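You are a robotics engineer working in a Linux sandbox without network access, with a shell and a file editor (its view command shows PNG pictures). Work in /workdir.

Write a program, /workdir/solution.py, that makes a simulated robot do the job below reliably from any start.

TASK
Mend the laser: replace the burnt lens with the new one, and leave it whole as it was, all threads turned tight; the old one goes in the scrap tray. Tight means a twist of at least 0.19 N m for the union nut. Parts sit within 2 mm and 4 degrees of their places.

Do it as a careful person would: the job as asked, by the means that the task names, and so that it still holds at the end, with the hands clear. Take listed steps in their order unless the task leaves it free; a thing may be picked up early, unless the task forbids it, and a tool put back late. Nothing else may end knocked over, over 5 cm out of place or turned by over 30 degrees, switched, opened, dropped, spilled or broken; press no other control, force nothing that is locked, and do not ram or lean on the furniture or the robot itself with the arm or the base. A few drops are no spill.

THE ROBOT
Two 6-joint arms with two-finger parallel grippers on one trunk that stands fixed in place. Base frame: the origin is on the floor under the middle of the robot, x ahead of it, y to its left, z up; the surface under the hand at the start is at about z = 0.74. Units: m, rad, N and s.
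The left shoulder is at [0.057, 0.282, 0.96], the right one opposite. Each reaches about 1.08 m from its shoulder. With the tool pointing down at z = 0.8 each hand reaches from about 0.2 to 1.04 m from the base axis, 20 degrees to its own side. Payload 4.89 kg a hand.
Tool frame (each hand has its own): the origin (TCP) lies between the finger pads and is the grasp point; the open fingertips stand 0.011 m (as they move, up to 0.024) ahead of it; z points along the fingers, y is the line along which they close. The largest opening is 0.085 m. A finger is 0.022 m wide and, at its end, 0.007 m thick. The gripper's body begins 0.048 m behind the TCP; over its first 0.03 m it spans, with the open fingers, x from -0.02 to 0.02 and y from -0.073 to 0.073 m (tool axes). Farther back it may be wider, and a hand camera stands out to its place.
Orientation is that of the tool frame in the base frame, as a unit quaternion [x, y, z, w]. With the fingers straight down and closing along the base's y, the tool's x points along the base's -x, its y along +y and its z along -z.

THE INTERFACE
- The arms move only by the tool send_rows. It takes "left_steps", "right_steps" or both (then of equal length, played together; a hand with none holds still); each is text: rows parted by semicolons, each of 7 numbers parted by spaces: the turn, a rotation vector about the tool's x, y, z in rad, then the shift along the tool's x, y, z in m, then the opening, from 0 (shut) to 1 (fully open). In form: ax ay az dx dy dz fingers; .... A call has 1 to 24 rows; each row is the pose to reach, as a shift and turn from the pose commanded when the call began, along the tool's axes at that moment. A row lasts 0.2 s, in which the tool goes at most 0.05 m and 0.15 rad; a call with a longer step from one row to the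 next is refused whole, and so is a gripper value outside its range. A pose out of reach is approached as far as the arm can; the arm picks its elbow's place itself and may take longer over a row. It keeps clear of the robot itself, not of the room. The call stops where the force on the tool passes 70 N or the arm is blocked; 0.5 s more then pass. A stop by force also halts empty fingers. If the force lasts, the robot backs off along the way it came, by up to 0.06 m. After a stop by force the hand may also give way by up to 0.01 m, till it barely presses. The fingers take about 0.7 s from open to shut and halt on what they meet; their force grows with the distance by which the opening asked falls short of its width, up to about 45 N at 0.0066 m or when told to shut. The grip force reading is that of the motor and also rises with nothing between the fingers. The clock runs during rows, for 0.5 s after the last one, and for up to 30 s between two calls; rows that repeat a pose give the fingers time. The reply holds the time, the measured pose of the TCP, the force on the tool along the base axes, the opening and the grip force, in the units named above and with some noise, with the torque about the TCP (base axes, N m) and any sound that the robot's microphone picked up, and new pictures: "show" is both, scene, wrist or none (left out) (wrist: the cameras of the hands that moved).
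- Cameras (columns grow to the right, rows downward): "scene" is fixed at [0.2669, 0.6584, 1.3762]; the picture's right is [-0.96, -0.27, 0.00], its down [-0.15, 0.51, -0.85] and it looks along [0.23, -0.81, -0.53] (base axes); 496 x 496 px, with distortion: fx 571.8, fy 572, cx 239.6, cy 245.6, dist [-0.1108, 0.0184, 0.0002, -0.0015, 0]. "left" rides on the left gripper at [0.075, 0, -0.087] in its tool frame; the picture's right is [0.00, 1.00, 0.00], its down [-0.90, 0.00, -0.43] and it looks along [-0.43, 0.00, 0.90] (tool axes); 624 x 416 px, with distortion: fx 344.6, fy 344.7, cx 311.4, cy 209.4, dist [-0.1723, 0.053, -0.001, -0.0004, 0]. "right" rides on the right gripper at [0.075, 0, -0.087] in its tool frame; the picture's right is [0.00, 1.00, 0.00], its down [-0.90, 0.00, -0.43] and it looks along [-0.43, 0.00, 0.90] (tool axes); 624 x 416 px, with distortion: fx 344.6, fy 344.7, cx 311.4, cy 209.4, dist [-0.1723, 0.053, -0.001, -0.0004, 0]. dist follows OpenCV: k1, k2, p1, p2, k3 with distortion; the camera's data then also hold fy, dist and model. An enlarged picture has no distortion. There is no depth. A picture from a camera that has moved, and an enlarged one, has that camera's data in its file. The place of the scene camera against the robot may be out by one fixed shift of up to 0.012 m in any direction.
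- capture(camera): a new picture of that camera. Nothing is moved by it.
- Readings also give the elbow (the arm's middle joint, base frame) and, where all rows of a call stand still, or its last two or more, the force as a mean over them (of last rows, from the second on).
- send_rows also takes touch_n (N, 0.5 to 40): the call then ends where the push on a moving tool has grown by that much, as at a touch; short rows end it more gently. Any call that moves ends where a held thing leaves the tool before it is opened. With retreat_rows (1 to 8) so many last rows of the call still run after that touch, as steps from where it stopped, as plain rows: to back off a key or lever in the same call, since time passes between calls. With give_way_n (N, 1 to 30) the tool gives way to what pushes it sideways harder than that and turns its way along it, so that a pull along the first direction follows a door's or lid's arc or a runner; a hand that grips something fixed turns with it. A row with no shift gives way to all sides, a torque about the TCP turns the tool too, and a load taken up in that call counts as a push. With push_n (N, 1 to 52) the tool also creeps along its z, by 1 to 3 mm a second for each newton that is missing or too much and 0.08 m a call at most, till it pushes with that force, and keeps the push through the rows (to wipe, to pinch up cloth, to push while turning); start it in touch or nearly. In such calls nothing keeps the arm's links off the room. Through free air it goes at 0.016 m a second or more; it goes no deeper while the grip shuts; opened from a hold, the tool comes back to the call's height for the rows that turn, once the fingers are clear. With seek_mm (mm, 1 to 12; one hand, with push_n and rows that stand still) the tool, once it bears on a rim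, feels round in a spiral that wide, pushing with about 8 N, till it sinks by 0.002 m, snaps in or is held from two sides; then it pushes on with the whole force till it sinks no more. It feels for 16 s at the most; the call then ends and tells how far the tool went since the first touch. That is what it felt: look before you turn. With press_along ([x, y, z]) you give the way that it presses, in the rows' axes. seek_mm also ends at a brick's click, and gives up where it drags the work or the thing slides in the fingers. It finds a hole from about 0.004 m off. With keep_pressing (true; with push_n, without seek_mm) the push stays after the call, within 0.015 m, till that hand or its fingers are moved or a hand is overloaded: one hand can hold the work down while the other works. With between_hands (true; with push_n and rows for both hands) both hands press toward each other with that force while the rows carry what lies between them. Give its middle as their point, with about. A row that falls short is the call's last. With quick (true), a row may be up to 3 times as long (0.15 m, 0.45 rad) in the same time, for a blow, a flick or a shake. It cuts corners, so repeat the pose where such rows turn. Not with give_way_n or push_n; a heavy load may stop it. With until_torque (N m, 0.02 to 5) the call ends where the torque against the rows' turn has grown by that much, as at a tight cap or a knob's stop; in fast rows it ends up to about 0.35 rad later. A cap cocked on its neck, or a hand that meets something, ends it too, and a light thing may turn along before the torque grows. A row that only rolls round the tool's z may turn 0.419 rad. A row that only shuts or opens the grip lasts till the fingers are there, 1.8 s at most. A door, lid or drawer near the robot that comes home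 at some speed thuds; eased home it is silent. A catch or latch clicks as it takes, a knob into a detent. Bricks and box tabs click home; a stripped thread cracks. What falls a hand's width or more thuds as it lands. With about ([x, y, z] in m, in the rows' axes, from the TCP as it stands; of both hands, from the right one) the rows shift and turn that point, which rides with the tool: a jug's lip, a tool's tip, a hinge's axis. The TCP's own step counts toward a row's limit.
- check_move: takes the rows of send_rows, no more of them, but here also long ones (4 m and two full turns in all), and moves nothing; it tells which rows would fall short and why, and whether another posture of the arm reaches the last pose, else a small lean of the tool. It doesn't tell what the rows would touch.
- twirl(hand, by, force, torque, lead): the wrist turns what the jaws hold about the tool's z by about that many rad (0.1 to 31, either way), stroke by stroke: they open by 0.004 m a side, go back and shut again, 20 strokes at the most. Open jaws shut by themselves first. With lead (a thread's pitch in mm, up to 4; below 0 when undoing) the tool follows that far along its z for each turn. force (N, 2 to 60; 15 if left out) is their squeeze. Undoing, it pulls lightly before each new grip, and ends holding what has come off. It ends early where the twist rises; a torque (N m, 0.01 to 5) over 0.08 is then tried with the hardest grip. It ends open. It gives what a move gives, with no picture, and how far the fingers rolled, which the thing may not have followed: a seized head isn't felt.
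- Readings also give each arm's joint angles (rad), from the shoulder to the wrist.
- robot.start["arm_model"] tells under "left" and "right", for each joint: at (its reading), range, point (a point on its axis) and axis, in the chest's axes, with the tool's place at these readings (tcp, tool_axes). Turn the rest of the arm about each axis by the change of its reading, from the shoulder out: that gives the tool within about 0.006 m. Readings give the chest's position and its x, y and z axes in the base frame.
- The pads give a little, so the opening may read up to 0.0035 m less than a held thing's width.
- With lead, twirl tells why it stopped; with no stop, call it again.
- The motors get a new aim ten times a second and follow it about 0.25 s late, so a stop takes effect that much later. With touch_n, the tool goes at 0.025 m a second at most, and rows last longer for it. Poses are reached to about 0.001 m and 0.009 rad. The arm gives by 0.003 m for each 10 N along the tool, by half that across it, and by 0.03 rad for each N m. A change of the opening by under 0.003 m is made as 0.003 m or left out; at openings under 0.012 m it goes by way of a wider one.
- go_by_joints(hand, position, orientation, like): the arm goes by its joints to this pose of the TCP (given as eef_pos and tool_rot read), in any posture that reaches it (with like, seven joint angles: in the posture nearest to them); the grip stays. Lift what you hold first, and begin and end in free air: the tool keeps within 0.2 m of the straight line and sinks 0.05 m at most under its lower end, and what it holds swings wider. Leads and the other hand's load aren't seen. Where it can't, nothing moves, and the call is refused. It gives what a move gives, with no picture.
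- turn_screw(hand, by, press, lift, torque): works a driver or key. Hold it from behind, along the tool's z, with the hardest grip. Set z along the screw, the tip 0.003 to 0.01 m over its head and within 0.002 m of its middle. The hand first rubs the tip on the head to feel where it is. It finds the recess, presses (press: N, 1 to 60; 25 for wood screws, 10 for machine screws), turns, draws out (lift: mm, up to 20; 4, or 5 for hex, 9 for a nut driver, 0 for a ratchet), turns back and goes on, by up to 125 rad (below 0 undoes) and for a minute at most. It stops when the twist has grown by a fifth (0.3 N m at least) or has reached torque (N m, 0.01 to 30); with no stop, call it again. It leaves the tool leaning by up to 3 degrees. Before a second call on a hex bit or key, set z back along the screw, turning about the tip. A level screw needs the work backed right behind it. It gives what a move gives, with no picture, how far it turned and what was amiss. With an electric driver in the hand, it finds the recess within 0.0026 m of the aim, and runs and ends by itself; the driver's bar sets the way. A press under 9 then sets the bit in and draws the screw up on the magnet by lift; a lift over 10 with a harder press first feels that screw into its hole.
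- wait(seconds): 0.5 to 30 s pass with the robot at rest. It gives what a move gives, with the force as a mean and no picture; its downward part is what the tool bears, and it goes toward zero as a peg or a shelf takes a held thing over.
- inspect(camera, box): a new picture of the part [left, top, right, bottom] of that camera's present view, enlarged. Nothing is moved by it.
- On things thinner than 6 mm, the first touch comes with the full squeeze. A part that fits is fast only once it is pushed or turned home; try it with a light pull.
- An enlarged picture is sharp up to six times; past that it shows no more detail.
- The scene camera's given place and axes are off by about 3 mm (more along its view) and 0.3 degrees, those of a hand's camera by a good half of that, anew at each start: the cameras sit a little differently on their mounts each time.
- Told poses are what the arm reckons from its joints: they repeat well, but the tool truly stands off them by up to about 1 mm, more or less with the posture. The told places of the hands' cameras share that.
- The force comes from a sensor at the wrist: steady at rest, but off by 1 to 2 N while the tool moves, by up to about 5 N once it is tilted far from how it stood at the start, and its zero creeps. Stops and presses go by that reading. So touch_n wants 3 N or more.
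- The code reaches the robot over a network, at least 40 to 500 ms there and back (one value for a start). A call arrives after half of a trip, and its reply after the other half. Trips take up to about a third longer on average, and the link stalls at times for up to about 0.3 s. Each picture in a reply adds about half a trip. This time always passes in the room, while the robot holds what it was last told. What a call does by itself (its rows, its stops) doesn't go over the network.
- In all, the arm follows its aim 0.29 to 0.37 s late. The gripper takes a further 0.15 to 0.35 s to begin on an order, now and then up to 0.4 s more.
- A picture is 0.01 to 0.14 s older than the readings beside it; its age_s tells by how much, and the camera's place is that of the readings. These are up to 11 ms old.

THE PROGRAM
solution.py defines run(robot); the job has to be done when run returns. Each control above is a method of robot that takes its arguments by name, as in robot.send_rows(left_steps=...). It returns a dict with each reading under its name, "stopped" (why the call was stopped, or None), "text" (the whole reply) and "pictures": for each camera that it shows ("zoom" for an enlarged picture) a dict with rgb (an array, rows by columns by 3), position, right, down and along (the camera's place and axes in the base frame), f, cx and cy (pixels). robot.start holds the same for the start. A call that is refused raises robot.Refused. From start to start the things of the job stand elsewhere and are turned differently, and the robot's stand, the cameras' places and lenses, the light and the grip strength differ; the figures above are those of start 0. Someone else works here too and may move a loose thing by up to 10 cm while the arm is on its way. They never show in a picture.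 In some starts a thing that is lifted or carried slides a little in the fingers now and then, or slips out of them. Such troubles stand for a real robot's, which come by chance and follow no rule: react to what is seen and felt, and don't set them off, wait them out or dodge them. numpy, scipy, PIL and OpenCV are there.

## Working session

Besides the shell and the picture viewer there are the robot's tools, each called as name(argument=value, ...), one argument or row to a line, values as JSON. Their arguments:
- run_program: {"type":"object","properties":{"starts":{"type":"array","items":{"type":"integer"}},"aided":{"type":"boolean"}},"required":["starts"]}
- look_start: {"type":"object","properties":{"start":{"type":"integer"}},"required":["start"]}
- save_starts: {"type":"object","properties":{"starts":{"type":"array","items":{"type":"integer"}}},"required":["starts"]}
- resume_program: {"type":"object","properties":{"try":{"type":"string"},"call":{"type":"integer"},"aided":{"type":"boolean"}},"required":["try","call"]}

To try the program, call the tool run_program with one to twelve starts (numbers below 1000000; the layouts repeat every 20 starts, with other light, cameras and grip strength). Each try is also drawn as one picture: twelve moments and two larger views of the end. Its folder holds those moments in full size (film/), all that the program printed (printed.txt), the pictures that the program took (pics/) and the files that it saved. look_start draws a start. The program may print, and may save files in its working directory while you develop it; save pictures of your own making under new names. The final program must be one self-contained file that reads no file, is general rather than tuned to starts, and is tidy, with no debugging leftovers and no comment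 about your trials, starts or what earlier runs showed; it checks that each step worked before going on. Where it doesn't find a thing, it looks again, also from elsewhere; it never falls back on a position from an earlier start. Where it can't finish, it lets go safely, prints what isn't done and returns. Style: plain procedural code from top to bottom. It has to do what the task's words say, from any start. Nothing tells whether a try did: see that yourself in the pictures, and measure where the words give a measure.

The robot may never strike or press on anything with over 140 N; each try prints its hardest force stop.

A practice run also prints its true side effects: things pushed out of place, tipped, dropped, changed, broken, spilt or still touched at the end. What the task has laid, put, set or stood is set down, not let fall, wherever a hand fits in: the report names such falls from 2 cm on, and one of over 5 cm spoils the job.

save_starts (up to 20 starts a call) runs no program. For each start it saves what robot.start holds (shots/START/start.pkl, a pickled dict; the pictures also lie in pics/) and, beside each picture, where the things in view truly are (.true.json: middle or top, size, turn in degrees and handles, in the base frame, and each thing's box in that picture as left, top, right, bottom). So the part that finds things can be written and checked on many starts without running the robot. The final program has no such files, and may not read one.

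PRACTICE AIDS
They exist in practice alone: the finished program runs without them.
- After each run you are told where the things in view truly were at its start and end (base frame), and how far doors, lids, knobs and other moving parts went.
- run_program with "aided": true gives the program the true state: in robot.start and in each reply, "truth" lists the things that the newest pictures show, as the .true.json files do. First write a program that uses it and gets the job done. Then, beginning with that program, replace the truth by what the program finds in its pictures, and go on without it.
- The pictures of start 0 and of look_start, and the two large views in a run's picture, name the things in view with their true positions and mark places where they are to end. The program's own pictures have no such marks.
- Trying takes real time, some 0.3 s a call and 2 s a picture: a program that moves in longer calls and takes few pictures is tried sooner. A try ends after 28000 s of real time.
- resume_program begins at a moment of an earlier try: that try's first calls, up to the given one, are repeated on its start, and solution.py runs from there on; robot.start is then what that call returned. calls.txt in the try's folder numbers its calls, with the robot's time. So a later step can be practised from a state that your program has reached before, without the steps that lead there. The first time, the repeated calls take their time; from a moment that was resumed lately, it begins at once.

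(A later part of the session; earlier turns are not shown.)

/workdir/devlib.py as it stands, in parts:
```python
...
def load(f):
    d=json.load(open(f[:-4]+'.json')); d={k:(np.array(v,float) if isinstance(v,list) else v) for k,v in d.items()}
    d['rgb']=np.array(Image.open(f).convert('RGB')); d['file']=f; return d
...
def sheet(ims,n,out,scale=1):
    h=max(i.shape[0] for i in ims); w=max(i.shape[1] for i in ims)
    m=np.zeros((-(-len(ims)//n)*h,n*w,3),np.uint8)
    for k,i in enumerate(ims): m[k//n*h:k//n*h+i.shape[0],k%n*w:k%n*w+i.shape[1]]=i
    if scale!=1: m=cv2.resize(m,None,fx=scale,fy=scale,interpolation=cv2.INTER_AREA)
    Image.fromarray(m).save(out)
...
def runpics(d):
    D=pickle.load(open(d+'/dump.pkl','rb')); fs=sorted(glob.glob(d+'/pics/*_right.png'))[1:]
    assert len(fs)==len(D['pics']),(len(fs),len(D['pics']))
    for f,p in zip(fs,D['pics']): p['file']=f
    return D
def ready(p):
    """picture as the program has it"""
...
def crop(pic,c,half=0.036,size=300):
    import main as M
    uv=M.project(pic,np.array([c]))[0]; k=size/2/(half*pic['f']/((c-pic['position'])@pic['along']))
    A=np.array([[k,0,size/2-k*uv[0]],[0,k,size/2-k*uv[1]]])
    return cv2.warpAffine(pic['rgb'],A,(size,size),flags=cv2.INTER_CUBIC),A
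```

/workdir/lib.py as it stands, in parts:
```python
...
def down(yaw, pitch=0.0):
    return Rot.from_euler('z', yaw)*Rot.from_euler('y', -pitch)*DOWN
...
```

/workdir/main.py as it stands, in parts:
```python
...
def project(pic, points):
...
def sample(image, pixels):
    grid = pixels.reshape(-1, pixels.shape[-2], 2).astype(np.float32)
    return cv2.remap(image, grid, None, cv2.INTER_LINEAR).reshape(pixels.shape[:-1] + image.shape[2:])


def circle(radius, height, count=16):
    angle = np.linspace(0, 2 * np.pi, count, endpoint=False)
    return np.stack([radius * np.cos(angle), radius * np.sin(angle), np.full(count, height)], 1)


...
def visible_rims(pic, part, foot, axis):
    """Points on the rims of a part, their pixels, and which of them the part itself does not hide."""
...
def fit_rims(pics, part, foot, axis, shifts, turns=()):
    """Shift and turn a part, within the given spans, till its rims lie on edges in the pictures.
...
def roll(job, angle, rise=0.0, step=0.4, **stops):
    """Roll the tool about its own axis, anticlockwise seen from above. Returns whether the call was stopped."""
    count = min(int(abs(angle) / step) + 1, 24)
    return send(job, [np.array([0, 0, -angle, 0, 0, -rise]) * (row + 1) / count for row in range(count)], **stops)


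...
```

View /workdir/a.png

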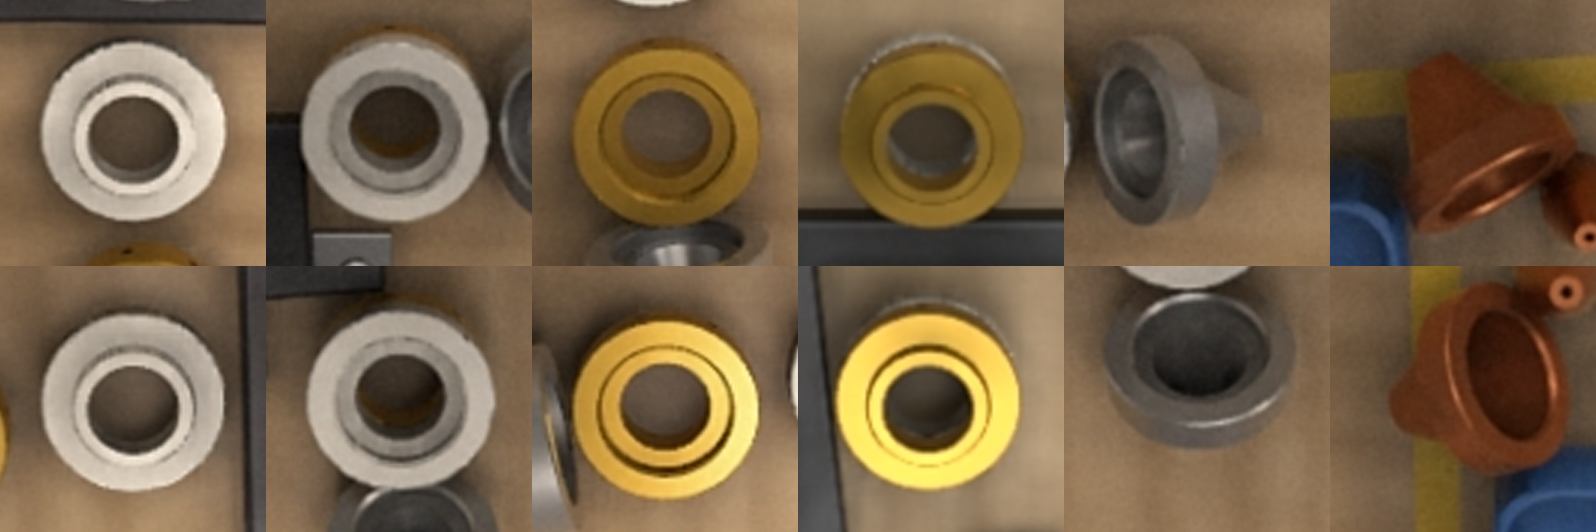

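```bash
cd /workdir && cat > heat.py <<'E'
import pickle,glob
from devlib import *
import main as M
from scipy.spatial.transform import Rotation as R
from scipy.ndimage import gaussian_filter, maximum_filter
UP=M.UP
def ring(t): return dict(profile=[(22,0),(22,t),(14,t),(14,t+4)],rims=[(22,0),(22,t),(14,t+4),(10.5,t+4),(15,0)],h=t+4)
MOD={'seal ring':ring(10),'powder ring':ring(12),'inner cone':dict(profile=[(22,0),(22,10),(14,10),(4,36)],rims=[(22,0),(22,10),(15,0),(4,36)],h=36),'outer cone':dict(profile=[(22,0),(22,10),(18,10),(7,34)],rims=[(22,0),(22,10),(15.5,0),(7,34)],h=34)}
cases=[(1002,'seal ring'),(1003,'seal ring'),(1000,'seal ring'),(1002,'powder ring'),(1008,'powder ring'),(1006,'powder ring'),(1003,'inner cone'),(1006,'inner cone'),(1002,'inner cone'),(1003,'outer cone'),(1008,'outer cone'),(1000,'outer cone')]
ims=[];POSE={}
for s,n in cases:
    d='runs/020_start%d'%s;T=pickle.load(open(d+'/full.pkl','rb')); D=runpics(d); c=np.array(T[n]['centre']); tilt=np.radians(T[n]['tilt']); m=MOD[n]
    pics=[ready(p) for p in sorted(D['pics'][14:],key=lambda p:np.linalg.norm(p['position'][:2]-c[:2]))[:2]]
    res=[]
    for hd in (np.arange(0,6.28,0.35) if 0.1<tilt<3 else [0]):
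        a=np.array([np.sin(tilt)*np.cos(hd),np.sin(tilt)*np.sin(hd),np.cos(tilt)])+1e-9
        res.append(M.fit_rims(pics,m,c-a*m['h']/2000,a,0.002*np.eye(3),[0.2*UP] if 0.1<tilt<3 else []))
    f,a,q=max(res,key=lambda r:r[2]); POSE[s,n]=(f,a)
    fr=R.align_vectors([a],[UP])[0].as_matrix()
    rs=np.arange(2,25,.25); hs=np.arange(-4,m['h']+4,.25); H=np.zeros((len(hs),len(rs)))
    for p in pics:
        im=gaussian_filter(np.sqrt(p['rgb'].astype(np.float32)+6),(.6,.6,0)); g=np.sqrt((np.gradient(im,axis=0)**2+np.gradient(im,axis=1)**2).sum(-1)); g=g/(g+0.3)
        for i,h in enumerate(hs):
            P=np.array([M.circle(r/1000,h/1000,64) for r in rs])@fr.T+f
            H[i]+=M.sample(g,M.project(p,P)).mean(1)/2
    pk=np.argwhere((H==maximum_filter(H,7))); pk=sorted(pk,key=lambda k:-H[k[0],k[1]])[:6]
    print(s,n,T[n]['tilt'],'q%.2f'%q,'d',np.round((f+a*m['h']/2000-c)*1000,1),[(float(rs[j]),float(hs[i]),round(float(H[i,j]),2)) for i,j in pk])
    for p in pics[:1]:
        im,A=crop(p,c,0.03,266); _,uv,seen=M.visible_rims(p,m,f,a)
        for x in uv[:,::2][seen[:,::2]]: cv2.circle(im,tuple(np.rint((A@[*x,1])*8).astype(int)),6,(0,255,0),-1,cv2.LINE_AA,3)
        ims.append(im)
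sheet(ims,6,'a.png'); pickle.dump(POSE,open('poses020.pkl','wb'))
E
python3 heat.py
```

```text
1002 seal ring 0 q0.20 d [-0.2  0.4 -0.7] [(10.75, 14.75, 0.92), (22.0, 10.5, 0.9), (12.5, 8.5, 0.81), (10.0, 9.5, 0.8), (11.5, 3.75, 0.79), (13.75, 14.0, 0.78)]
1003 seal ring 180 q0.21 d [-1.1 -1.  -1.2] [(10.75, 4.25, 0.88), (22.25, 0.5, 0.87), (10.0, 9.25, 0.8), (15.75, 1.0, 0.78), (12.0, 17.5, 0.71), (12.0, -2.5, 0.7)]
1000 seal ring 180 q0.20 d [-1.5 -1.4 -2.7] [(10.75, 3.5, 0.9), (22.25, -0.25, 0.88), (10.0, 8.75, 0.82), (15.75, 0.75, 0.79), (11.75, 17.0, 0.72), (12.25, -3.75, 0.72)]
1002 powder ring 180 q0.17 d [-0.3  0.9 -0.8] [(22.0, 0.25, 0.82), (10.75, 4.5, 0.82), (15.75, 3.5, 0.81), (15.25, -0.75, 0.78), (9.75, 10.5, 0.75), (12.0, 19.0, 0.72)]
1008 powder ring 0 q0.17 d [1.2 0.2 1.3] [(10.75, 14.25, 0.88), (22.0, 9.75, 0.81), (12.5, 8.25, 0.77), (13.5, 5.75, 0.77), (11.25, 3.75, 0.74), (12.25, 0.25, 0.74)]
1006 powder ring 0 q0.17 d [-0.7  0.  -2.2] [(10.75, 17.25, 0.87), (13.75, 16.0, 0.8), (9.75, 11.5, 0.8), (21.75, 12.75, 0.78), (13.5, 8.75, 0.78), (12.75, 11.25, 0.78)]
1003 inner cone 125 q0.17 d [-0.6 -0.1 -2.5] [(15.25, 0.25, 0.77), (16.0, -1.25, 0.75), (12.75, -3.75, 0.68), (5.0, 11.0, 0.65), (10.75, 3.25, 0.65), (8.75, 7.75, 0.63)]
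1006 inner cone 102 q0.20 d [ 0.  -0.8 -0.8] [(2.0, -0.75, 0.79), (2.0, 2.5, 0.77), (2.0, 37.25, 0.76), (15.0, 0.5, 0.75), (2.0, 4.0, 0.75), (2.0, -2.25, 0.72)]
1002 inner cone 89 q0.17 d [-0.5 -0.3 -0.7] [(2.0, -2.5, 0.9), (15.75, -0.75, 0.8), (12.25, -1.0, 0.8), (8.0, 29.75, 0.78), (2.0, 1.75, 0.78), (8.0, -0.75, 0.78)]
1003 outer cone 122 q0.17 d [-0.4 -1.1 -2.6] [(15.0, 0.25, 0.8), (22.0, 0.0, 0.7), (8.5, -4.0, 0.65), (9.5, 4.25, 0.62), (3.0, 15.25, 0.62), (6.25, 4.75, 0.62)]
1008 outer cone 121 q0.14 d [ 1.1 -1.1  0.2] [(3.25, 11.25, 0.75), (2.0, 0.5, 0.7), (5.5, 2.25, 0.7), (7.5, 8.75, 0.69), (7.75, -1.5, 0.67), (21.75, 10.75, 0.66)]
1000 outer cone 121 q0.07 d [-0.5 -1.  -2.1] [(2.5, 5.0, 0.74), (2.0, 16.25, 0.72), (4.5, 3.25, 0.71), (2.0, 27.75, 0.7), (2.0, 0.0, 0.67), (7.5, 35.25, 0.66)]
```

View /workdir/a.png

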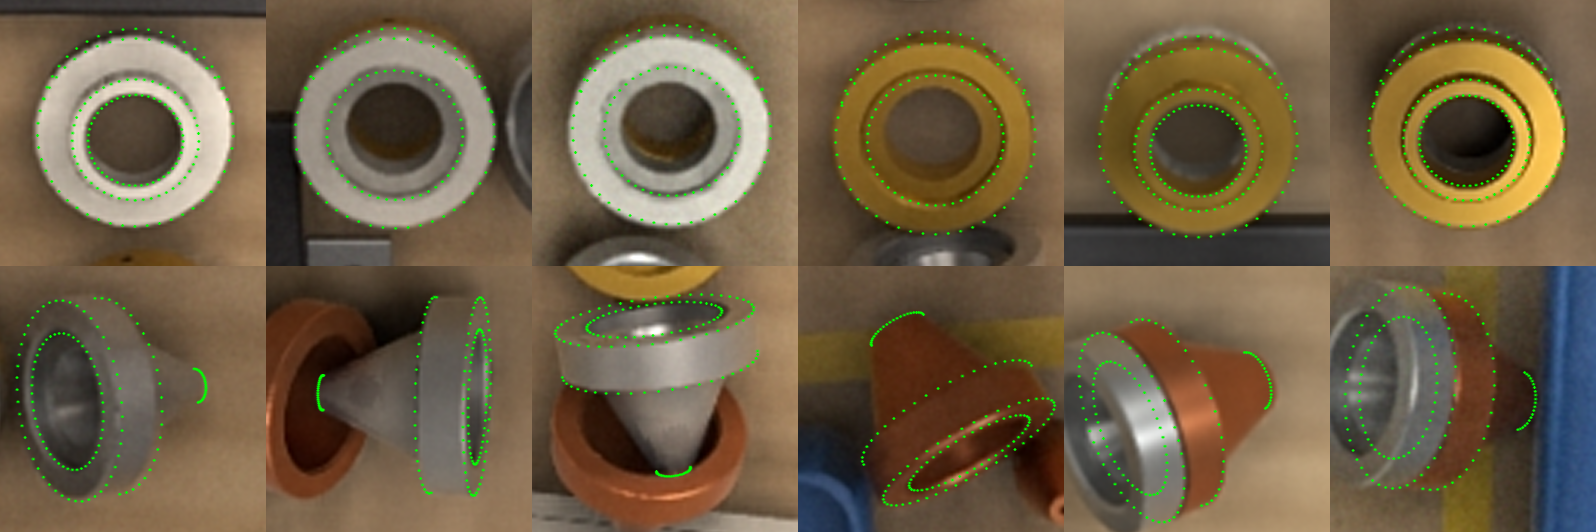

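```bash
cd /workdir
cat > p1.py <<'E'
"""Replace the burnt lens of a laser head, with the right arm and its camera.

The union nut is unscrewed and parked, the rings and cones above the lens are lifted off together and parked, the
burnt lens is set down in the scrap tray, and the head is built up again on the new lens and tightened. Parts that
slip or are moved are looked for, stood upright if they have toppled, and put back in their order.
"""
from functools import lru_cache
from types import SimpleNamespace

import cv2
import numpy as np
from scipy.ndimage import distance_transform_edt, gaussian_filter, gaussian_filter1d
from scipy.spatial.transform import Rotation

MM = 0.001
EAST, NORTH, UP = np.eye(3)
FULL_OPENING = 0.085
MOST_LEAN = 0.75
CELL = 0.005

PITCH = 0.0015
THREAD_LENGTH = 0.0045
STROKE_YAWS = (-1.5, 1.64)
TIGHT = 0.4

TRAY_HALF = np.array([0.06, 0.05])
TRAY_HEIGHT = 0.025
TRAY_FLOOR = 0.004

# The parts are solids of revolution, given as (radius, height) in mm: the outline outside and in the bore, the rims
# that show as edges, and rings of the skin that show the colour. seat is the foot's height over the table when fitted.
RING_BORE = [(15.5, 0), (15.5, 4.3), (10.7, 4.3)]
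LENS = dict(seat=75, colour='red', outside=[(22, 0), (22, 12), (14, 12), (14, 16)], bore=RING_BORE + [(0, 4.3)],
            rims=[(22, 0.4), (22, 11.3), (13.9, 16), (10.9, 15.8), (15.5, 0), (10.7, 4.3)],
            skin=[(18.7, 0.7), (21.3, 6), (18, 11.3)], window=[(6, 5), (6, 15.3)])
PARTS = {
    'burnt lens': dict(LENS, glass='sooty'),
    'new lens': dict(LENS, glass='pale'),
    'seal ring': dict(seat=87, colour='pale', outside=[(22, 0), (22, 10), (14, 10), (14, 14)], bore=RING_BORE,
                      rims=[(22, 0), (22, 10.2), (13.9, 14), (10.7, 14), (15.5, 0), (10.7, 4.3)],
                      skin=[(18.7, 0.7), (21.3, 5), (18, 9.3)]),
    'powder ring': dict(seat=97, colour='yellow', outside=[(22, 0), (22, 12), (14, 12), (14, 16)], bore=RING_BORE,
                        rims=[(22, 0.2), (22, 11.5), (13.9, 16), (10.7, 16), (15.5, 0), (10.7, 4.3)],
                        skin=[(18.7, 0.7), (21.3, 6), (18, 11.3)]),
    'inner cone': dict(seat=109, colour='pale', outside=[(22, 0), (22, 10), (14, 10), (4, 36)],
                       bore=RING_BORE + [(2, 36)], rims=[(22, 0), (22, 10.2), (4, 36), (15.3, 0)],
                       skin=[(18.7, 0.7), (21.3, 5), (18, 9.3), (8, 24)]),
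    'outer cone': dict(seat=119, colour='copper', outside=[(22, 0), (22, 10), (18, 10), (7, 34)],
                       bore=[(15.3, 0), (15.3, 10), (3.5, 34)],
                       rims=[(22, 0.3), (21.7, 10), (18, 10), (7, 34), (3.5, 34), (15.3, 0)],
                       skin=[(18.7, 0.7), (21.3, 5), (14, 17), (9, 28)]),
    'nut': dict(seat=64, colour='dark', outside=[(29, 0), (29, 69), (27, 71)], bore=[(24, 0), (24, 65), (18.8, 65)],
                rims=[(29, 0.5), (29, 69), (27.1, 71.1), (18.8, 71.1)],
                skin=[(26.5, 0.7), (28.3, 15), (28.3, 55), (26, 70.3), (21, 70.3)]),
}
STACK = ('seal ring', 'powder ring', 'inner cone', 'outer cone')


class Slipped(Exception):
    """The part is not, or no longer, properly in the fingers."""


class Stuck(Exception):
    """The job cannot go on."""


# ---------------------------------------------------------------- shapes

def circle(radius, height, count=16):
    angle = np.linspace(0, 2 * np.pi, count, endpoint=False)
    return np.stack([radius * np.cos(angle), radius * np.sin(angle), np.full(count, height)], 1)


def grid_round(centre, half, step):
    """A square of level points round a point, as rows x columns x 3."""
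    line = np.arange(-round(half / step), round(half / step) + 1) * step
    return centre + line[:, None, None] * EAST + line[None, :, None] * NORTH


@lru_cache(None)
def pile_of(*names):
    """The shape, in metres, of one part or of several that sit in one another, lowest first."""
    first = PARTS[names[0]]
    pile = SimpleNamespace(names=names, seat=first['seat'] * MM, sections=[], rims=[], skin=[])
    for part in map(PARTS.get, names):
        lines = {key: (np.array(part[key]) + [0, part['seat'] - first['seat']]) * MM
                 for key in ('outside', 'bore', 'rims', 'skin', 'window') if key in part}
        pile.sections.append((lines['outside'], lines['bore']))
        pile.rims += [circle(*rim, 96) for rim in lines['rims']]
        pile.skin += [(np.vstack([circle(*ring) for ring in lines[key]]), part[colour])
                      for key, colour in (('skin', 'colour'), ('window', 'glass')) if key in lines]
    pile.rims = np.array(pile.rims)
    pile.outline = np.vstack([outside for outside, _ in pile.sections])
    pile.radius, pile.height = pile.outline.max(0)
    pile.grip = 0.0455 if 'nut' in names else min(pile.sections[-1][0][1, 1] / 2, 0.011)
    return pile


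def thing_at(pile, foot, axis=UP):
    """A pile in a pose, with its middle, its lowest and highest level, and the radius that it covers on the table."""
    slant = np.hypot(*axis[:2])
    level, spread = foot[2] + pile.outline[:, 1] * axis[2], pile.outline[:, 0] * slant
    return SimpleNamespace(pile=pile, foot=foot, axis=axis, middle=foot + axis * pile.height / 2,
                           low=(level - spread).min(), high=(level + spread).max(),
                           radius=np.hypot(pile.radius, slant * pile.height / 2),
                           frame=Rotation.align_vectors([axis], [UP])[0].as_matrix())


def resting_poses(pile, point):
    """The ways in which a pile can rest on a level place: upright, on its side, and a flat one upside down."""
    tilts = [np.pi / 2, 2.11] if 'cone' in pile.names[-1] else [np.pi / 2, np.pi]
    axes = [UP] + [axis for tilt in tilts for axis in circle(np.sin(tilt), np.cos(tilt), 16 if tilt < np.pi else 1)]
    things = [thing_at(pile, -axis * pile.height / 2, axis) for axis in axes]
    return [thing_at(pile, point + thing.foot - thing.low * UP, thing.axis) for thing in things]


def in_sight(thing, points, eye):
    """Which points, given in a thing's own frame, it does not itself hide from an eye."""
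    sight = (eye - thing.foot) @ thing.frame - points
    sight /= np.linalg.norm(sight, axis=-1, keepdims=True)
    ray = points[..., None, :] + sight[..., None, :] * np.geomspace(0.002, 0.1, 20)[:, None]
    radius, height = np.hypot(ray[..., 0], ray[..., 1]), ray[..., 2]
    solid = [(radius < np.interp(height, outside[:, 1], outside[:, 0], 0, 0) - 0.0002)
             & (radius > np.interp(height, bore[:, 1], bore[:, 0]) - 0.001) for outside, bore in thing.pile.sections]
    return ~np.any(solid, (0, -1))


# ---------------------------------------------------------------- pictures

def ramp(value, zero, one):
    return np.clip((value - zero) / (one - zero), 0, 1)


def colour_maps(rgb):
    """How much each pixel looks like each material. The table's wood is the reference for brightness and cast."""
    image = cv2.GaussianBlur(rgb.astype(np.float32) / 255, (0, 0), 0.8)
    hue, sat, val = cv2.split(cv2.cvtColor(image, cv2.COLOR_RGB2HSV))
    woody = (hue > 12) & (hue < 60) & (sat > 0.2) & (sat < 0.6) & (val > 0.25)
    usual = np.float32([0.7, 0.56, 0.4])
    reference = np.median(image[woody], axis=0) if woody.mean() > 0.03 else usual
    glaring_wood = (val > 0.97) & (hue > 20) & (hue < 65) & (sat > 0.1) & (sat < 0.45)
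    hue, sat, val = cv2.split(cv2.cvtColor(image * (usual / reference), cv2.COLOR_RGB2HSV))
    hue = (hue + 90) % 360 - 90
    lit = ramp(val, 0.1, 0.18)
    wood = ramp(hue, 20, 25) * ramp(hue, 46, 41) * ramp(sat, 0.24, 0.3) * ramp(sat, 0.64, 0.57) * ramp(val, 0.3, 0.38)
    maps = {'wood': np.maximum(wood, glaring_wood),
            'red': ramp(hue, -25, -15) * ramp(hue, 15, 10) * ramp(sat, 0.2, 0.35) * lit,
            'copper': ramp(hue, 9, 14) * ramp(hue, 32, 27) * ramp(sat, 0.48, 0.58) * lit,
            'yellow': ramp(hue, 34, 39) * ramp(hue, 75, 65) * ramp(sat, 0.55, 0.66) * lit,
            'dark': ramp(val, 0.42, 0.3) * ramp(sat * val, 0.17, 0.11),
            'pale': ramp(sat, 0.34, 0.24) * ramp(val, 0.26, 0.4) * ~glaring_wood}
    return dict(maps, sooty=(1 - maps['pale']) * (1 - maps['red']))


def project(pic, points):
    offset = points - pic['position']
    depth = np.maximum(offset @ pic['along'], 1e-3)
    x, y = offset @ pic['right'] / depth, offset @ pic['down'] / depth
    k1, k2, p1, p2, k3 = pic['dist']
    r2 = np.minimum(x * x + y * y, 3)
    k = 1 + r2 * (k1 + r2 * (k2 + r2 * k3))
    u = x * k + 2 * p1 * x * y + p2 * (r2 + 2 * x * x)
    v = y * k + 2 * p2 * x * y + p1 * (r2 + 2 * y * y)
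    return np.stack([pic['f'] * u + pic['cx'], pic['fy'] * v + pic['cy']], -1)


def sample(image, pixels):
    grid = pixels.reshape(-1, pixels.shape[-2], 2).astype(np.float32)
    return cv2.remap(image, grid, None, cv2.INTER_LINEAR).reshape(pixels.shape[:-1] + image.shape[2:])


def share(pic, colour, points, places):
    """For each place, how much of a patch of points round it has a colour in the picture (0 to 1)."""
    pixels = project(pic, places[:, None] + points)
    seen = sample(pic['open'], pixels)
    return (sample(pic[colour], pixels) * seen).sum(1) / np.maximum(seen.sum(1), 0.6 * len(points))


def likeness(pics, thing, shifts):
    """For each shift of a thing, how well the pictures show its colours on its skin and none of them just outside."""
    feet = thing.foot + shifts
    score, count = np.ones(len(feet)), 0
    for pic in pics:
        for points, colour in thing.pile.skin:
            points = points[in_sight(thing, points, pic['position'])] @ thing.frame.T
            if len(points):
                weight = min(len(points) / 16, 1)
                score *= (0.02 + share(pic, colour, points, feet)) ** weight
                count += weight
    score **= 1 / max(count, 1)
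    rims = thing.pile.rims[:, ::4].reshape(-1, 3) @ thing.frame.T
    for pic in pics:
        outward = Rotation.align_vectors([pic['position'] - thing.middle], [UP])[0].apply(circle(1, 0))
        halo = rims[np.argmax(rims @ outward.T, 0)] + 0.005 * outward
        score *= 1 - share(pic, PARTS[thing.pile.names[-1]]['colour'], halo, feet) * 0.8 / len(pics)
    return score


def fit_rims(pics, thing, shifts, turns=()):
    """Shift and turn a thing, within about the given spans, till its rims lie on edges in the pictures.

    Returns the thing in its new pose, and how well rims and edges agree.
    """
    moves = np.array([[*shift, 0, 0, 0] for shift in shifts] + [[0, 0, 0, *turn] for turn in turns])
    images = [np.sqrt(pic['rgb'].astype(np.float32) + 6) for pic in pics]
    across = np.arange(-48, 48.1, 0.5)
    random = np.random.default_rng(0)
    spread = np.eye(len(moves)) / 2
    for blur in (3.0, 2.2, 1.4, 1.0, 0.6, 0.6):
        points = thing.foot + thing.pile.rims @ thing.frame.T
        edges, slopes = [], []
        for pic, image in zip(pics, images):
            pixels = project(pic, points)
            framed = ((pixels > 2) & (pixels < np.array(image.shape[1::-1]) - 3)).all(-1)
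            seen = framed & in_sight(thing, thing.pile.rims, pic['position'])
            normal = (np.roll(pixels, 1, 1) - np.roll(pixels, -1, 1))[..., ::-1] * [1, -1]
            normal /= np.linalg.norm(normal, axis=-1, keepdims=True) + 1e-9
            strips = sample(image, pixels[:, :, None] + normal[:, :, None] * across[:, None])
            change = gaussian_filter(strips, (0, 1, 1.6, 0), (0, 0, 1, 0), mode='wrap')
            edges.append(np.linalg.norm(change, axis=-1)[seen])
            flow = moves[:, None, :3] + np.cross(moves[:, None, 3:], points[seen] - thing.middle)
            slopes.append(((project(pic, points[seen] + 0.01 * flow) - pixels[seen]) * normal[seen]).sum(-1) / 0.01)
        edge = np.vstack(edges)
        if len(edge) < 40:
            return thing, 0.0
        edge = edge / (edge + 0.1)
        ridge = gaussian_filter1d(edge, blur) - gaussian_filter1d(edge, 6 + 2 * blur)
        tried = random.normal(size=(2000, len(moves))) @ spread
        column = np.rint((tried @ np.hstack(slopes) - across[0]) * 2).astype(int).clip(0, len(across) - 1)
        agreement = ridge[np.arange(len(ridge)), column].mean(1)
        ranked = tried[np.argsort(-agreement)]
        spread = 1.2 * np.linalg.cholesky(np.cov(ranked[:60].T)).T
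        step = ranked[:1 if blur > 1 else 10].mean(0) @ moves
        axis = Rotation.from_rotvec(step[3:]).apply(thing.axis)
        thing = thing_at(thing.pile, thing.middle + step[:3] - axis * thing.pile.height / 2, axis)
    return thing, agreement.max()


def recognise(pics, guesses, span):
    """Of several guesses at what lies near a place and how, the one that the pictures bear out best, or None."""
    shifts = grid_round(np.zeros(3), span, 0.003).reshape(-1, 3)
    ranked = []
    for thing in guesses:
        score = likeness(pics, thing, shifts)
        shift = shifts[score > score.max() - 0.02].mean(0)
        ranked.append((score.max(), thing_at(thing.pile, thing.foot + shift, thing.axis)))
    ranked.sort(key=lambda entry: -entry[0])
    fits = []
    for score, guess in ranked[:10]:
        if score > max(0.3, 0.6 * ranked[0][0]):
            thing, agreement = fit_rims(pics, guess, [0.004 * EAST, 0.004 * NORTH, 0.003 * UP], 0.15 * np.eye(3))
            fits.append((agreement * likeness(pics, thing, np.zeros((1, 3)))[0], thing, agreement, score))
    return sorted(fits, key=lambda entry: -entry[0])
E
cat > t1.py <<'E'
import pickle,glob,time,sys
import p1 as M; sys.modules['main']=M
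from devlib import *
np.set_printoptions(precision=1,suppress=True)
runs=[M.STACK[i:j] for i in range(4) for j in range(i+1,5)]
ab=lambda t:''.join(n[0] for n in t.pile.names)
for d in sorted(glob.glob('runs/020_*')):
    T=pickle.load(open(d+'/full.pkl','rb')); D=runpics(d); ps=D['pics'][14:]
    for k in range(0,len(ps),2):
        pics=[ready(p) for p in ps[k:k+2]]; c=np.array([*ps[k]['position'][:2],0.74])
        near=[(n[0],T[n]['tilt'],round(T[n]['foot_top_z'][0]*1000)-740) for n in M.STACK if np.linalg.norm(np.array(T[n]['centre'][:2])-c[:2])<0.025]
        t=time.time(); fits=M.recognise(pics,[g for r in runs for g in M.resting_poses(M.pile_of(*r),c+[.005,-.004,0])],0.024)
        print(d[-4:],near,'%.1fs'%(time.time()-t))
        print('      ',' | '.join('%s t%.0f z%.0f m%.3f a%.2f c%.2f'%(ab(t),np.degrees(np.arccos(t.axis[2])),t.low*1000-740,m,a,s) for m,t,a,s in fits[:4]))
E
python3 t1.py
```

```text
1000 [('s', 180, 12), ('p', 180, 0)] 3.0s
       s t176 z8 m0.256 a0.25 c1.02 | sp t171 z-4 m0.240 a0.24 c1.02 | i t130 z-3 m0.145 a0.15 c0.94 | i t126 z2 m0.130 a0.14 c0.96
1000 [('i', 121, -13), ('o', 121, -16)] 2.8s
       io t121 z-3 m0.145 a0.17 c0.77 | io t121 z-3 m0.144 a0.17 c0.80 | s t124 z3 m0.095 a0.14 c0.78 | i t91 z10 m0.056 a0.08 c0.76
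1001 [('s', 0, 0), ('p', 0, 10), ('i', 0, 22), ('o', 0, 32)] 3.0s
       o t96 z6 m0.101 a0.11 c0.92 | o t96 z6 m0.081 a0.09 c0.91 | o t84 z7 m0.074 a0.08 c0.90 | o t78 z-4 m0.069 a0.08 c0.90
1002 [('s', 0, 0)] 2.4s
       s t4 z-2 m0.207 a0.20 c1.02 | s t176 z-4 m0.146 a0.14 c1.02 | i t97 z-10 m0.095 a0.12 c0.86 | i t81 z-1 m0.070 a0.10 c0.86
1002 [('p', 180, 0)] 3.1s
       p t177 z-1 m0.126 a0.18 c0.67 | s t98 z-6 m0.106 a0.12 c0.75 | p t143 z-6 m0.095 a0.14 c0.66 | p t10 z-1 m0.084 a0.13 c0.79
1002 [('i', 89, -6), ('o', 117, -15)] 3.2s
       o t119 z1 m0.100 a0.12 c0.79 | o t119 z1 m0.099 a0.12 c0.83 | o t96 z3 m0.064 a0.10 c0.77 | o t91 z-6 m0.054 a0.13 c0.76
1002 [('i', 89, -6), ('o', 117, -15)] 2.8s
       o t118 z-1 m0.128 a0.14 c0.81 | o t118 z-1 m0.127 a0.14 c0.74 | o t118 z-1 m0.123 a0.14 c0.78 | o t78 z-2 m0.048 a0.09 c0.77
1003 [('s', 180, 12), ('p', 180, 0)] 2.6s
       sp t172 z-4 m0.239 a0.23 c1.02 | s t174 z8 m0.238 a0.25 c0.95 | i t140 z-5 m0.163 a0.18 c0.91 | s t19 z6 m0.151 a0.16 c0.90
1003 [('i', 125, -22)] 2.9s
       s t121 z-3 m0.114 a0.16 c0.70 | s t94 z-1 m0.052 a0.07 c0.77 | i t79 z-12 m0.051 a0.10 c0.69 | sp t168 z-8 m0.035 a0.08 c0.71
1003 [('o', 122, -18)] 3.0s
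       o t121 z-3 m0.171 a0.18 c0.88 | o t121 z-3 m0.170 a0.18 c0.92 | o t87 z-5 m0.060 a0.07 c0.91 | o t130 z0 m0.043 a0.05 c0.92
1004 [('s', 0, 0), ('p', 0, 10), ('i', 0, 22), ('o', 0, 32)] 3.1s
       o t92 z5 m0.072 a0.08 c0.95 | o t96 z4 m0.064 a0.07 c0.94 | o t101 z2 m0.062 a0.07 c0.91 | o t91 z-5 m0.062 a0.08 c0.92
1005 [('s', 0, 0), ('p', 0, 10), ('i', 0, 22), ('o', 0, 32)] 2.8s
       o t100 z5 m0.080 a0.11 c0.94 | o t95 z10 m0.065 a0.07 c0.90 | o t99 z7 m0.059 a0.07 c0.91 | o t103 z9 m0.058 a0.07 c0.92
1006 [('s', 0, 0), ('p', 0, 10)] 2.8s
       p t0 z9 m0.185 a0.18 c1.02 | sp t3 z-3 m0.172 a0.17 c1.02 | p t175 z4 m0.147 a0.15 c1.02 | p t120 z-7 m0.065 a0.07 c0.75
1006 [('i', 102, -10)] 3.3s
       o t122 z-2 m0.174 a0.19 c0.90 | o t122 z-2 m0.173 a0.19 c0.89 | o t124 z-2 m0.145 a0.16 c0.87 | o t92 z-6 m0.076 a0.08 c0.96
1006 [('o', 121, -16)] 4.0s
       o t122 z-1 m0.180 a0.20 c0.90 | o t122 z-1 m0.179 a0.19 c0.91 | o t106 z-4 m0.075 a0.09 c0.85 | o t97 z1 m0.067 a0.08 c0.93
1008 [('s', 0, 0), ('p', 0, 10)] 3.5s
       p t1 z9 m0.156 a0.17 c0.96 | sp t2 z0 m0.154 a0.16 c0.94 | p t178 z8 m0.138 a0.15 c0.95 | p t97 z-5 m0.080 a0.09 c0.78
1008 [('i', 121, -13), ('o', 121, -16)] 3.5s
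       io t119 z-1 m0.166 a0.22 c0.71 | io t119 z-1 m0.165 a0.22 c0.70 | s t118 z2 m0.091 a0.16 c0.71 | s t82 z-6 m0.067 a0.10 c0.68
1009 [('s', 0, 0), ('p', 0, 10), ('i', 0, 22), ('o', 0, 32)] 4.3s
       spio t2 z0 m0.146 a0.14 c0.91 | o t98 z5 m0.083 a0.09 c0.94 | o t90 z11 m0.079 a0.08 c0.95 | o t96 z-5 m0.072 a0.10 c0.94
```

```bash
cd /workdir && python3 - <<'E'
s=open('p1.py').read()
i=s.index('def recognise')
s=s[:i]+'''def recognise(pics, guesses, span):
    """Of several guesses at what lies near a place and how, the one that the pictures bear out best, or None."""
    shifts = grid_round(np.zeros(3), span, 0.003).reshape(-1, 3)
    kinds = {}
    for thing in guesses:
        score = likeness(pics, thing, shifts)
        foot = thing.foot + shifts[score > score.max() - 0.02].mean(0)
        kinds.setdefault((thing.pile.names, thing.axis[2]), []).append((score.max(), thing_at(thing.pile, foot, thing.axis)))
    fits = []
    for kind in kinds.values():
        for score, guess in sorted(kind, key=lambda entry: -entry[0])[:2]:
            if score > 0.45:
                thing, agreement = fit_rims(pics, guess, [0.004 * EAST, 0.004 * NORTH, 0.003 * UP], 0.15 * np.eye(3))
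                extent = np.mean([in_sight(thing, thing.pile.rims, pic['position']).sum() for pic in pics]) / 400
                merit = agreement * likeness(pics, thing, np.zeros((1, 3)))[0] * extent ** 0.4 / (1 + ((thing.low - guess.low) / 0.012) ** 2)
                fits.append((merit, thing, agreement, score))
    return sorted(fits, key=lambda entry: -entry[0])
'''
s=s.replace("""            'pale': ramp(sat, 0.34, 0.24) * ramp(val, 0.26, 0.4) * ~glaring_wood}""","""            'grey': ramp(sat, 0.36, 0.26) * ramp(val, 0.12, 0.2) * (1 - 0.5 * ramp(val, 0.6, 0.75)) * ~glaring_wood,
            'pale': ramp(sat, 0.34, 0.24) * ramp(val, 0.36, 0.5) * ~glaring_wood}""").replace("seat=109, colour='pale'","seat=109, colour='grey'")
open('p1.py','w').write(s)
E
python3 t1.py | paste - - | sed 's/\t */ /; s/, /,/g' | cut -c1-200
```

```text
1000 [('s',180,12),('p',180,0)] 4.2s sp t171 z-4 m0.215 a0.24 c1.02 | s t176 z8 m0.171 a0.25 c1.02 | s t26 z-4 m0.091 a0.13 c0.93 | pi t3 z1 m0.071 a0.18 c0.47
1000 [('i',121,-13),('o',121,-16)] 7.9s io t121 z-3 m0.141 a0.17 c0.83 | io t121 z-3 m0.140 a0.17 c0.83 | spi t13 z-4 m0.070 a0.11 c0.77 | i t13 z2 m0.050 a0.10 c0.83
1001 [('s',0,0),('p',0,10),('i',0,22),('o',0,32)] 5.2s spio t0 z1 m0.157 a0.14 c0.81 | pio t0 z11 m0.087 a0.15 c0.88 | o t99 z2 m0.047 a0.06 c0.94 | o t22 z-2 m0.037 a0.05 c0.77
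1002 [('s',0,0)] 5.7s s t3 z-1 m0.190 a0.20 c1.02 | s t176 z-4 m0.120 a0.14 c1.02 | sp t169 z-14 m0.060 a0.14 c0.80 | i t3 z-1 m0.059 a0.18 c0.51
1002 [('p',180,0)] 7.0s p t177 z-1 m0.115 a0.18 c0.67 | p t10 z-1 m0.077 a0.13 c0.79 | p t143 z-6 m0.070 a0.14 c0.66 | sp t13 z-11 m0.034 a0.12 c0.65
1002 [('i',89,-6),('o',117,-15)] 8.6s i t89 z-1 m0.111 a0.18 c0.74 | o t119 z1 m0.085 a0.12 c0.79 | o t119 z1 m0.085 a0.12 c0.83 | s t89 z-3 m0.082 a0.16 c0.71
1002 [('i',89,-6),('o',117,-15)] 6.5s o t118 z-1 m0.109 a0.14 c0.81 | o t118 z-1 m0.105 a0.14 c0.78 | io t85 z-2 m0.057 a0.13 c0.69 | o t93 z3 m0.041 a0.07 c0.85
1003 [('s',180,12),('p',180,0)] 3.8s sp t171 z-4 m0.217 a0.23 c1.02 | s t175 z8 m0.152 a0.25 c0.99 | s t19 z6 m0.113 a0.16 c0.90 | s t125 z1 m0.053 a0.08 c0.86
1003 [('i',125,-22)] 3.4s pi t5 z-4 m0.041 a0.08 c0.74 | i t80 z-0 m0.039 a0.08 c0.91 | i t11 z2 m0.036 a0.07 c0.78 | spi t9 z-7 m0.028 a0.07 c0.72
1003 [('o',122,-18)] 5.5s o t121 z-3 m0.140 a0.18 c0.92 | pio t5 z-1 m0.047 a0.05 c0.92 | o t87 z-5 m0.041 a0.07 c0.91 | o t130 z0 m0.037 a0.05 c0.92
1004 [('s',0,0),('p',0,10),('i',0,22),('o',0,32)] 5.2s spio t1 z-1 m0.177 a0.16 c0.91 | pio t1 z9 m0.085 a0.17 c0.90 | o t92 z5 m0.058 a0.08 c0.95 | io t10 z7 m0.045 a0.07 c0.89
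1005 [('s',0,0),('p',0,10),('i',0,22),('o',0,32)] 8.2s spio t1 z-2 m0.137 a0.14 c0.81 | pio t1 z8 m0.108 a0.15 c0.88 | o t100 z5 m0.064 a0.11 c0.94 | o t111 z2 m0.038 a0.07 c0.85
1006 [('s',0,0),('p',0,10)] 2.9s sp t3 z-3 m0.167 a0.17 c1.02 | p t175 z4 m0.120 a0.15 c1.02 | p t0 z9 m0.112 a0.18 c1.02 | p t73 z0 m0.038 a0.08 c0.79
1006 [('i',102,-10)] 9.7s o t122 z-2 m0.144 a0.19 c0.90 | o t122 z-2 m0.142 a0.19 c0.89 | s t99 z-2 m0.099 a0.17 c0.77 | s t85 z-3 m0.081 a0.14 c0.80
1006 [('o',121,-16)] 8.7s o t122 z-1 m0.154 a0.19 c0.91 | o t122 z-1 m0.154 a0.20 c0.90 | o t97 z1 m0.052 a0.08 c0.93 | o t15 z-1 m0.049 a0.06 c0.89
1008 [('s',0,0),('p',0,10)] 4.7s sp t2 z0 m0.156 a0.16 c0.94 | p t1 z9 m0.093 a0.17 c0.96 | p t178 z8 m0.091 a0.15 c0.95 | p t97 z-5 m0.059 a0.09 c0.78
1008 [('i',121,-13),('o',121,-16)] 7.0s io t119 z-1 m0.182 a0.22 c0.79 | io t119 z-1 m0.182 a0.22 c0.79 | s t118 z2 m0.062 a0.16 c0.71 | pi t5 z-2 m0.052 a0.10 c0.68
1009 [('s',0,0),('p',0,10),('i',0,22),('o',0,32)] 7.1s spio t2 z0 m0.183 a0.14 c0.91 | o t98 z5 m0.069 a0.09 c0.94 | io t11 z5 m0.056 a0.09 c0.89 | pio t11 z-7 m0.047 a0.09 c1.00
```

```bash
cd /workdir && cat > t2.py <<'E'
import pickle,glob,time,sys
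import p1 as M; sys.modules['main']=M
from devlib import *
np.set_printoptions(precision=1,suppress=True,linewidth=200)
POSE=pickle.load(open('poses020.pkl','rb')); ims=[]
for s,n in ((1003,'inner cone'),(1006,'inner cone'),(1002,'powder ring')):
    d='runs/020_start%d'%s;T=pickle.load(open(d+'/full.pkl','rb')); D=runpics(d); c=np.array(T[n]['centre'])
    pics=[ready(p) for p in sorted(D['pics'][14:],key=lambda p:np.linalg.norm(p['position'][:2]-c[:2]))[:2]]
    f,a=POSE[s,n]; t=M.thing_at(M.pile_of(n),f,a); sh=M.grid_round(np.zeros(3),0.024,0.003).reshape(-1,3)
    print(s,'true heading %.0f'%np.degrees(np.arctan2(a[1],a[0])),'like',M.likeness(pics,t,np.zeros((1,3))),'agree',M.fit_rims(pics,t,0.002*np.eye(3))[1])
    out=[]
    for g in M.resting_poses(t.pile,np.array([*c[:2],.74])):
        sc=M.likeness(pics,g,sh); out.append((sc.max(),np.degrees(np.arccos(g.axis[2])),np.degrees(np.arctan2(g.axis[1],g.axis[0])),sh[sc.argmax()][:2]*1000))
    print('   ',' '.join('%.2f t%.0f h%.0f %s'%o for o in sorted(out,key=lambda o:-o[0])[:7]))
    for p in pics:
        im,A=crop(p,c,0.05,200); m=cv2.warpAffine(p[M.PARTS[n]['colour']].astype(np.float32),A,(200,200)); ims+=[im,np.dstack([(m*255).astype(np.uint8)]*3)]
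sheet(ims,4,'a.png')
E
python3 t2.py
```

```text
1003 true heading 85 like [0.8] agree 0.15619129
    0.91 t121 h-135 [ -6. -15.] 0.91 t90 h-135 [ -9. -12.] 0.89 t90 h-45 [  6. -12.] 0.89 t121 h-158 [-6. -9.] 0.89 t90 h68 [ 3. -3.] 0.88 t90 h112 [-6. -3.] 0.87 t90 h90 [ 0. -3.]
1006 true heading -2 like [0.7] agree 0.1870461
    0.89 t121 h-113 [-9.  0.] 0.87 t90 h112 [-9.  6.] 0.87 t121 h-158 [-9. -3.] 0.85 t90 h-135 [-9. -6.] 0.82 t90 h135 [-9.  6.] 0.82 t121 h-135 [-9. -3.] 0.82 t90 h-113 [-12.  -6.]
1002 true heading 45 like [0.7] agree 0.17648348
    0.75 t0 h0 [3. 3.] 0.69 t180 h0 [0. 0.] 0.65 t90 h23 [9. 0.] 0.65 t90 h-158 [3. 0.] 0.63 t90 h45 [6. 6.] 0.62 t90 h-135 [3. 3.] 0.58 t90 h68 [3. 9.]
```

View /workdir/a.png

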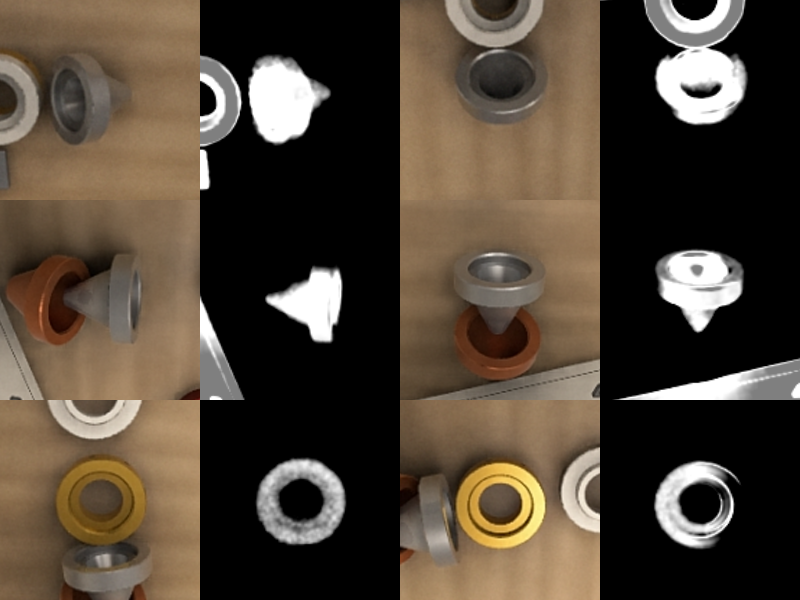

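```bash
cd /workdir && python3 - <<'E'
s=open('p1.py').read()
s=s.replace("skin=[(18.7, 0.7), (21.3, 6), (18, 11.3)], window=[(6, 5), (6, 15.3)]","skin=[(18.5, 1.2), (20.8, 6), (18, 10.8)], window=[(6, 5.5), (6, 14.8)]")
s=s.replace("skin=[(18.7, 0.7), (21.3, 5), (18, 9.3)]","skin=[(18.5, 1.2), (20.8, 5), (18, 8.8)]").replace("skin=[(18.7, 0.7), (21.3, 6), (18, 11.3)]","skin=[(18.5, 1.2), (20.8, 6), (18, 10.8)]")
s=s.replace("skin=[(18.7, 0.7), (21.3, 5), (18, 9.3), (8, 24)]","skin=[(18.5, 1.2), (20.8, 5), (18, 8.8), (9.5, 19), (5, 30)]").replace("skin=[(18.7, 0.7), (21.3, 5), (14, 17), (9, 28)]","skin=[(18.5, 1.2), (20.8, 5), (13.6, 17), (8.6, 28)]")
s=s.replace("skin=[(26.5, 0.7), (28.3, 15), (28.3, 55), (26, 70.3), (21, 70.3)]","skin=[(26.5, 1.2), (27.8, 12), (27.8, 35), (27.8, 58), (25, 69.8), (21.5, 69.8)]")
s=s.replace("""        halo = rims[np.argmax(rims @ outward.T, 0)] + 0.005 * outward
        score *= 1 - share(pic, PARTS[thing.pile.names[-1]]['colour'], halo, feet) * 0.8 / len(pics)""","""        halo = rims[np.argmax(rims @ outward.T, 0)] + 0.004 * outward
        halo = np.vstack([halo, (halo + np.roll(halo, 1, 0)) / 2])
        score *= 1 - share(pic, PARTS[thing.pile.names[-1]]['colour'], halo, feet) * 0.8""")
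s=s.replace("ramp(sat, 0.55, 0.66) * lit,","ramp(sat + 0.12 * glare, 0.55, 0.66) * lit,").replace("    hue, sat, val = cv2.split(cv2.cvtColor(image * (usual","    glare = ramp(val, 0.9, 0.97)\n    hue, sat, val = cv2.split(cv2.cvtColor(image * (usual").replace("ramp(hue, 34, 39) * ramp(hue, 75, 65)","ramp(hue, 32, 37) * ramp(hue, 75, 65)")
s=s.replace("if score > 0.45:","if score > 0.35:").replace("[0])[:2]:","[0])[:3]:")
open('p1.py','w').write(s)
E
python3 t2.py; python3 t1.py | paste - - | sed 's/\t */ /; s/, /,/g' | cut -c1-170
```

```text
1003 true heading 85 like [0.9] agree 0.15619129
    0.91 t90 h90 [-3. -6.] 0.90 t121 h-158 [-6. -6.] 0.90 t90 h-135 [ -6. -12.] 0.88 t121 h-135 [ -3. -12.] 0.87 t90 h-45 [ 3. -9.] 0.87 t90 h-23 [ 3. -6.] 0.86 t90 h-158 [-9. -9.]
1006 true heading -2 like [0.8] agree 0.1870461
    0.89 t90 h0 [-3.  0.] 0.87 t121 h-135 [-9.  3.] 0.87 t121 h158 [-9.  3.] 0.87 t121 h180 [-6.  3.] 0.87 t121 h-158 [-6.  0.] 0.85 t90 h112 [-6.  3.] 0.84 t90 h90 [-9.  6.]
1002 true heading 45 like [1.] agree 0.17648348
    0.97 t0 h0 [3. 0.] 0.95 t180 h0 [0. 0.] 0.79 t90 h45 [6. 6.] 0.79 t90 h-135 [3. 3.] 0.78 t90 h68 [3. 9.] 0.76 t90 h23 [9. 3.] 0.75 t90 h-158 [3. 3.]
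1000 [('s',180,12),('p',180,0)] 5.2s sp t174 z-4 m0.213 a0.23 c1.02 | s t176 z8 m0.171 a0.25 c0.86 | s t14 z7 m0.109 a0.16 c0.76 | i t129 z-2 m0.061 a0.14 c0.59
1000 [('i',121,-13),('o',121,-16)] 12.6s io t121 z-3 m0.153 a0.17 c0.82 | io t121 z-3 m0.153 a0.17 c0.95 | io t121 z-3 m0.152 a0.17 c0.87 | io t121 z-3 m0.152 a0.17 c0.51
1001 [('s',0,0),('p',0,10),('i',0,22),('o',0,32)] 6.0s spio t0 z1 m0.176 a0.14 c1.02 | pio t13 z-5 m0.046 a0.07 c0.80 | o t96 z6 m0.044 a0.09 c0.79 | io t12 z6 m0.042 a0.
1002 [('s',0,0)] 7.5s s t3 z-2 m0.187 a0.20 c1.02 | s t177 z-4 m0.123 a0.15 c1.02 | sp t167 z-14 m0.058 a0.14 c0.78 | i t3 z-1 m0.051 a0.18 c0.39
1002 [('p',180,0)] 7.8s p t177 z-1 m0.158 a0.18 c0.95 | p t10 z-1 m0.109 a0.13 c0.98 | s t98 z-6 m0.071 a0.12 c0.83 | s t88 z-0 m0.058 a0.08 c0.85
1002 [('i',89,-6),('o',117,-15)] 15.6s i t89 z-1 m0.116 a0.18 c0.87 | i t89 z-1 m0.115 a0.18 c0.85 | s t89 z-3 m0.104 a0.16 c0.82 | s t92 z-3 m0.091 a0.14 c0.82
1002 [('i',89,-6),('o',117,-15)] 11.8s o t118 z-1 m0.102 a0.14 c0.80 | o t118 z-1 m0.101 a0.14 c0.82 | i t90 z-3 m0.069 a0.15 c0.54 | o t132 z3 m0.042 a0.08 c0.75
1003 [('s',180,12),('p',180,0)] 4.9s sp t172 z-4 m0.221 a0.23 c1.02 | s t175 z8 m0.154 a0.26 c0.78 | s t19 z6 m0.110 a0.16 c0.69 | s t102 z-3 m0.038 a0.08 c0.83
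1003 [('i',125,-22)] 5.7s i t97 z-2 m0.049 a0.07 c0.88 | i t111 z-5 m0.047 a0.08 c0.87 | i t109 z-6 m0.042 a0.09 c0.84 | i t101 z6 m0.040 a0.08 c0.88
1003 [('o',122,-18)] 8.2s o t121 z-3 m0.135 a0.18 c0.83 | o t121 z-3 m0.134 a0.18 c0.91 | o t95 z-5 m0.048 a0.08 c0.83 | pio t5 z-1 m0.042 a0.04 c0.87
1004 [('s',0,0),('p',0,10),('i',0,22),('o',0,32)] 5.5s spio t1 z-1 m0.199 a0.16 c1.02 | pio t1 z9 m0.132 a0.17 c0.83 | io t11 z-2 m0.034 a0.06 c0.69 | o t97 z2 m0.031 a0.
1005 [('s',0,0),('p',0,10),('i',0,22),('o',0,32)] 9.8s spio t1 z-2 m0.173 a0.14 c1.00 | pio t1 z8 m0.121 a0.15 c0.85 | io t77 z-2 m0.034 a0.05 c0.63 | io t103 z-3 m0.032 
1006 [('s',0,0),('p',0,10)] 2.6s sp t3 z-3 m0.168 a0.17 c1.02 | p t175 z4 m0.125 a0.15 c1.02 | p t0 z9 m0.112 a0.18 c0.97 | p t97 z-4 m0.053 a0.08 c0.85
1006 [('i',102,-10)] 11.5s i t100 z-1 m0.148 a0.20 c0.90 | o t122 z-1 m0.145 a0.19 c0.86 | o t121 z-2 m0.144 a0.19 c0.90 | o t122 z-2 m0.144 a0.19 c0.89
1006 [('o',121,-16)] 10.5s o t122 z-1 m0.159 a0.20 c0.92 | o t122 z-1 m0.158 a0.19 c0.93 | o t93 z2 m0.076 a0.11 c0.84 | pio t9 z2 m0.056 a0.07 c0.87
1008 [('s',0,0),('p',0,10)] 8.7s sp t2 z0 m0.171 a0.16 c1.02 | p t1 z9 m0.101 a0.17 c0.95 | p t178 z8 m0.099 a0.15 c1.01 | p t97 z-5 m0.062 a0.09 c0.85
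1008 [('i',121,-13),('o',121,-16)] 8.1s io t119 z-1 m0.186 a0.22 c0.87 | io t119 z-1 m0.184 a0.22 c0.87 | pi t7 z-1 m0.056 a0.09 c0.69 | s t85 z1 m0.052 a0.07 c0.85
1009 [('s',0,0),('p',0,10),('i',0,22),('o',0,32)] 8.7s spio t2 z0 m0.183 a0.14 c1.02 | pio t2 z1 m0.078 a0.08 c0.84 | io t11 z5 m0.059 a0.09 c0.66 | s t100 z2 m0.053 a0.1
```

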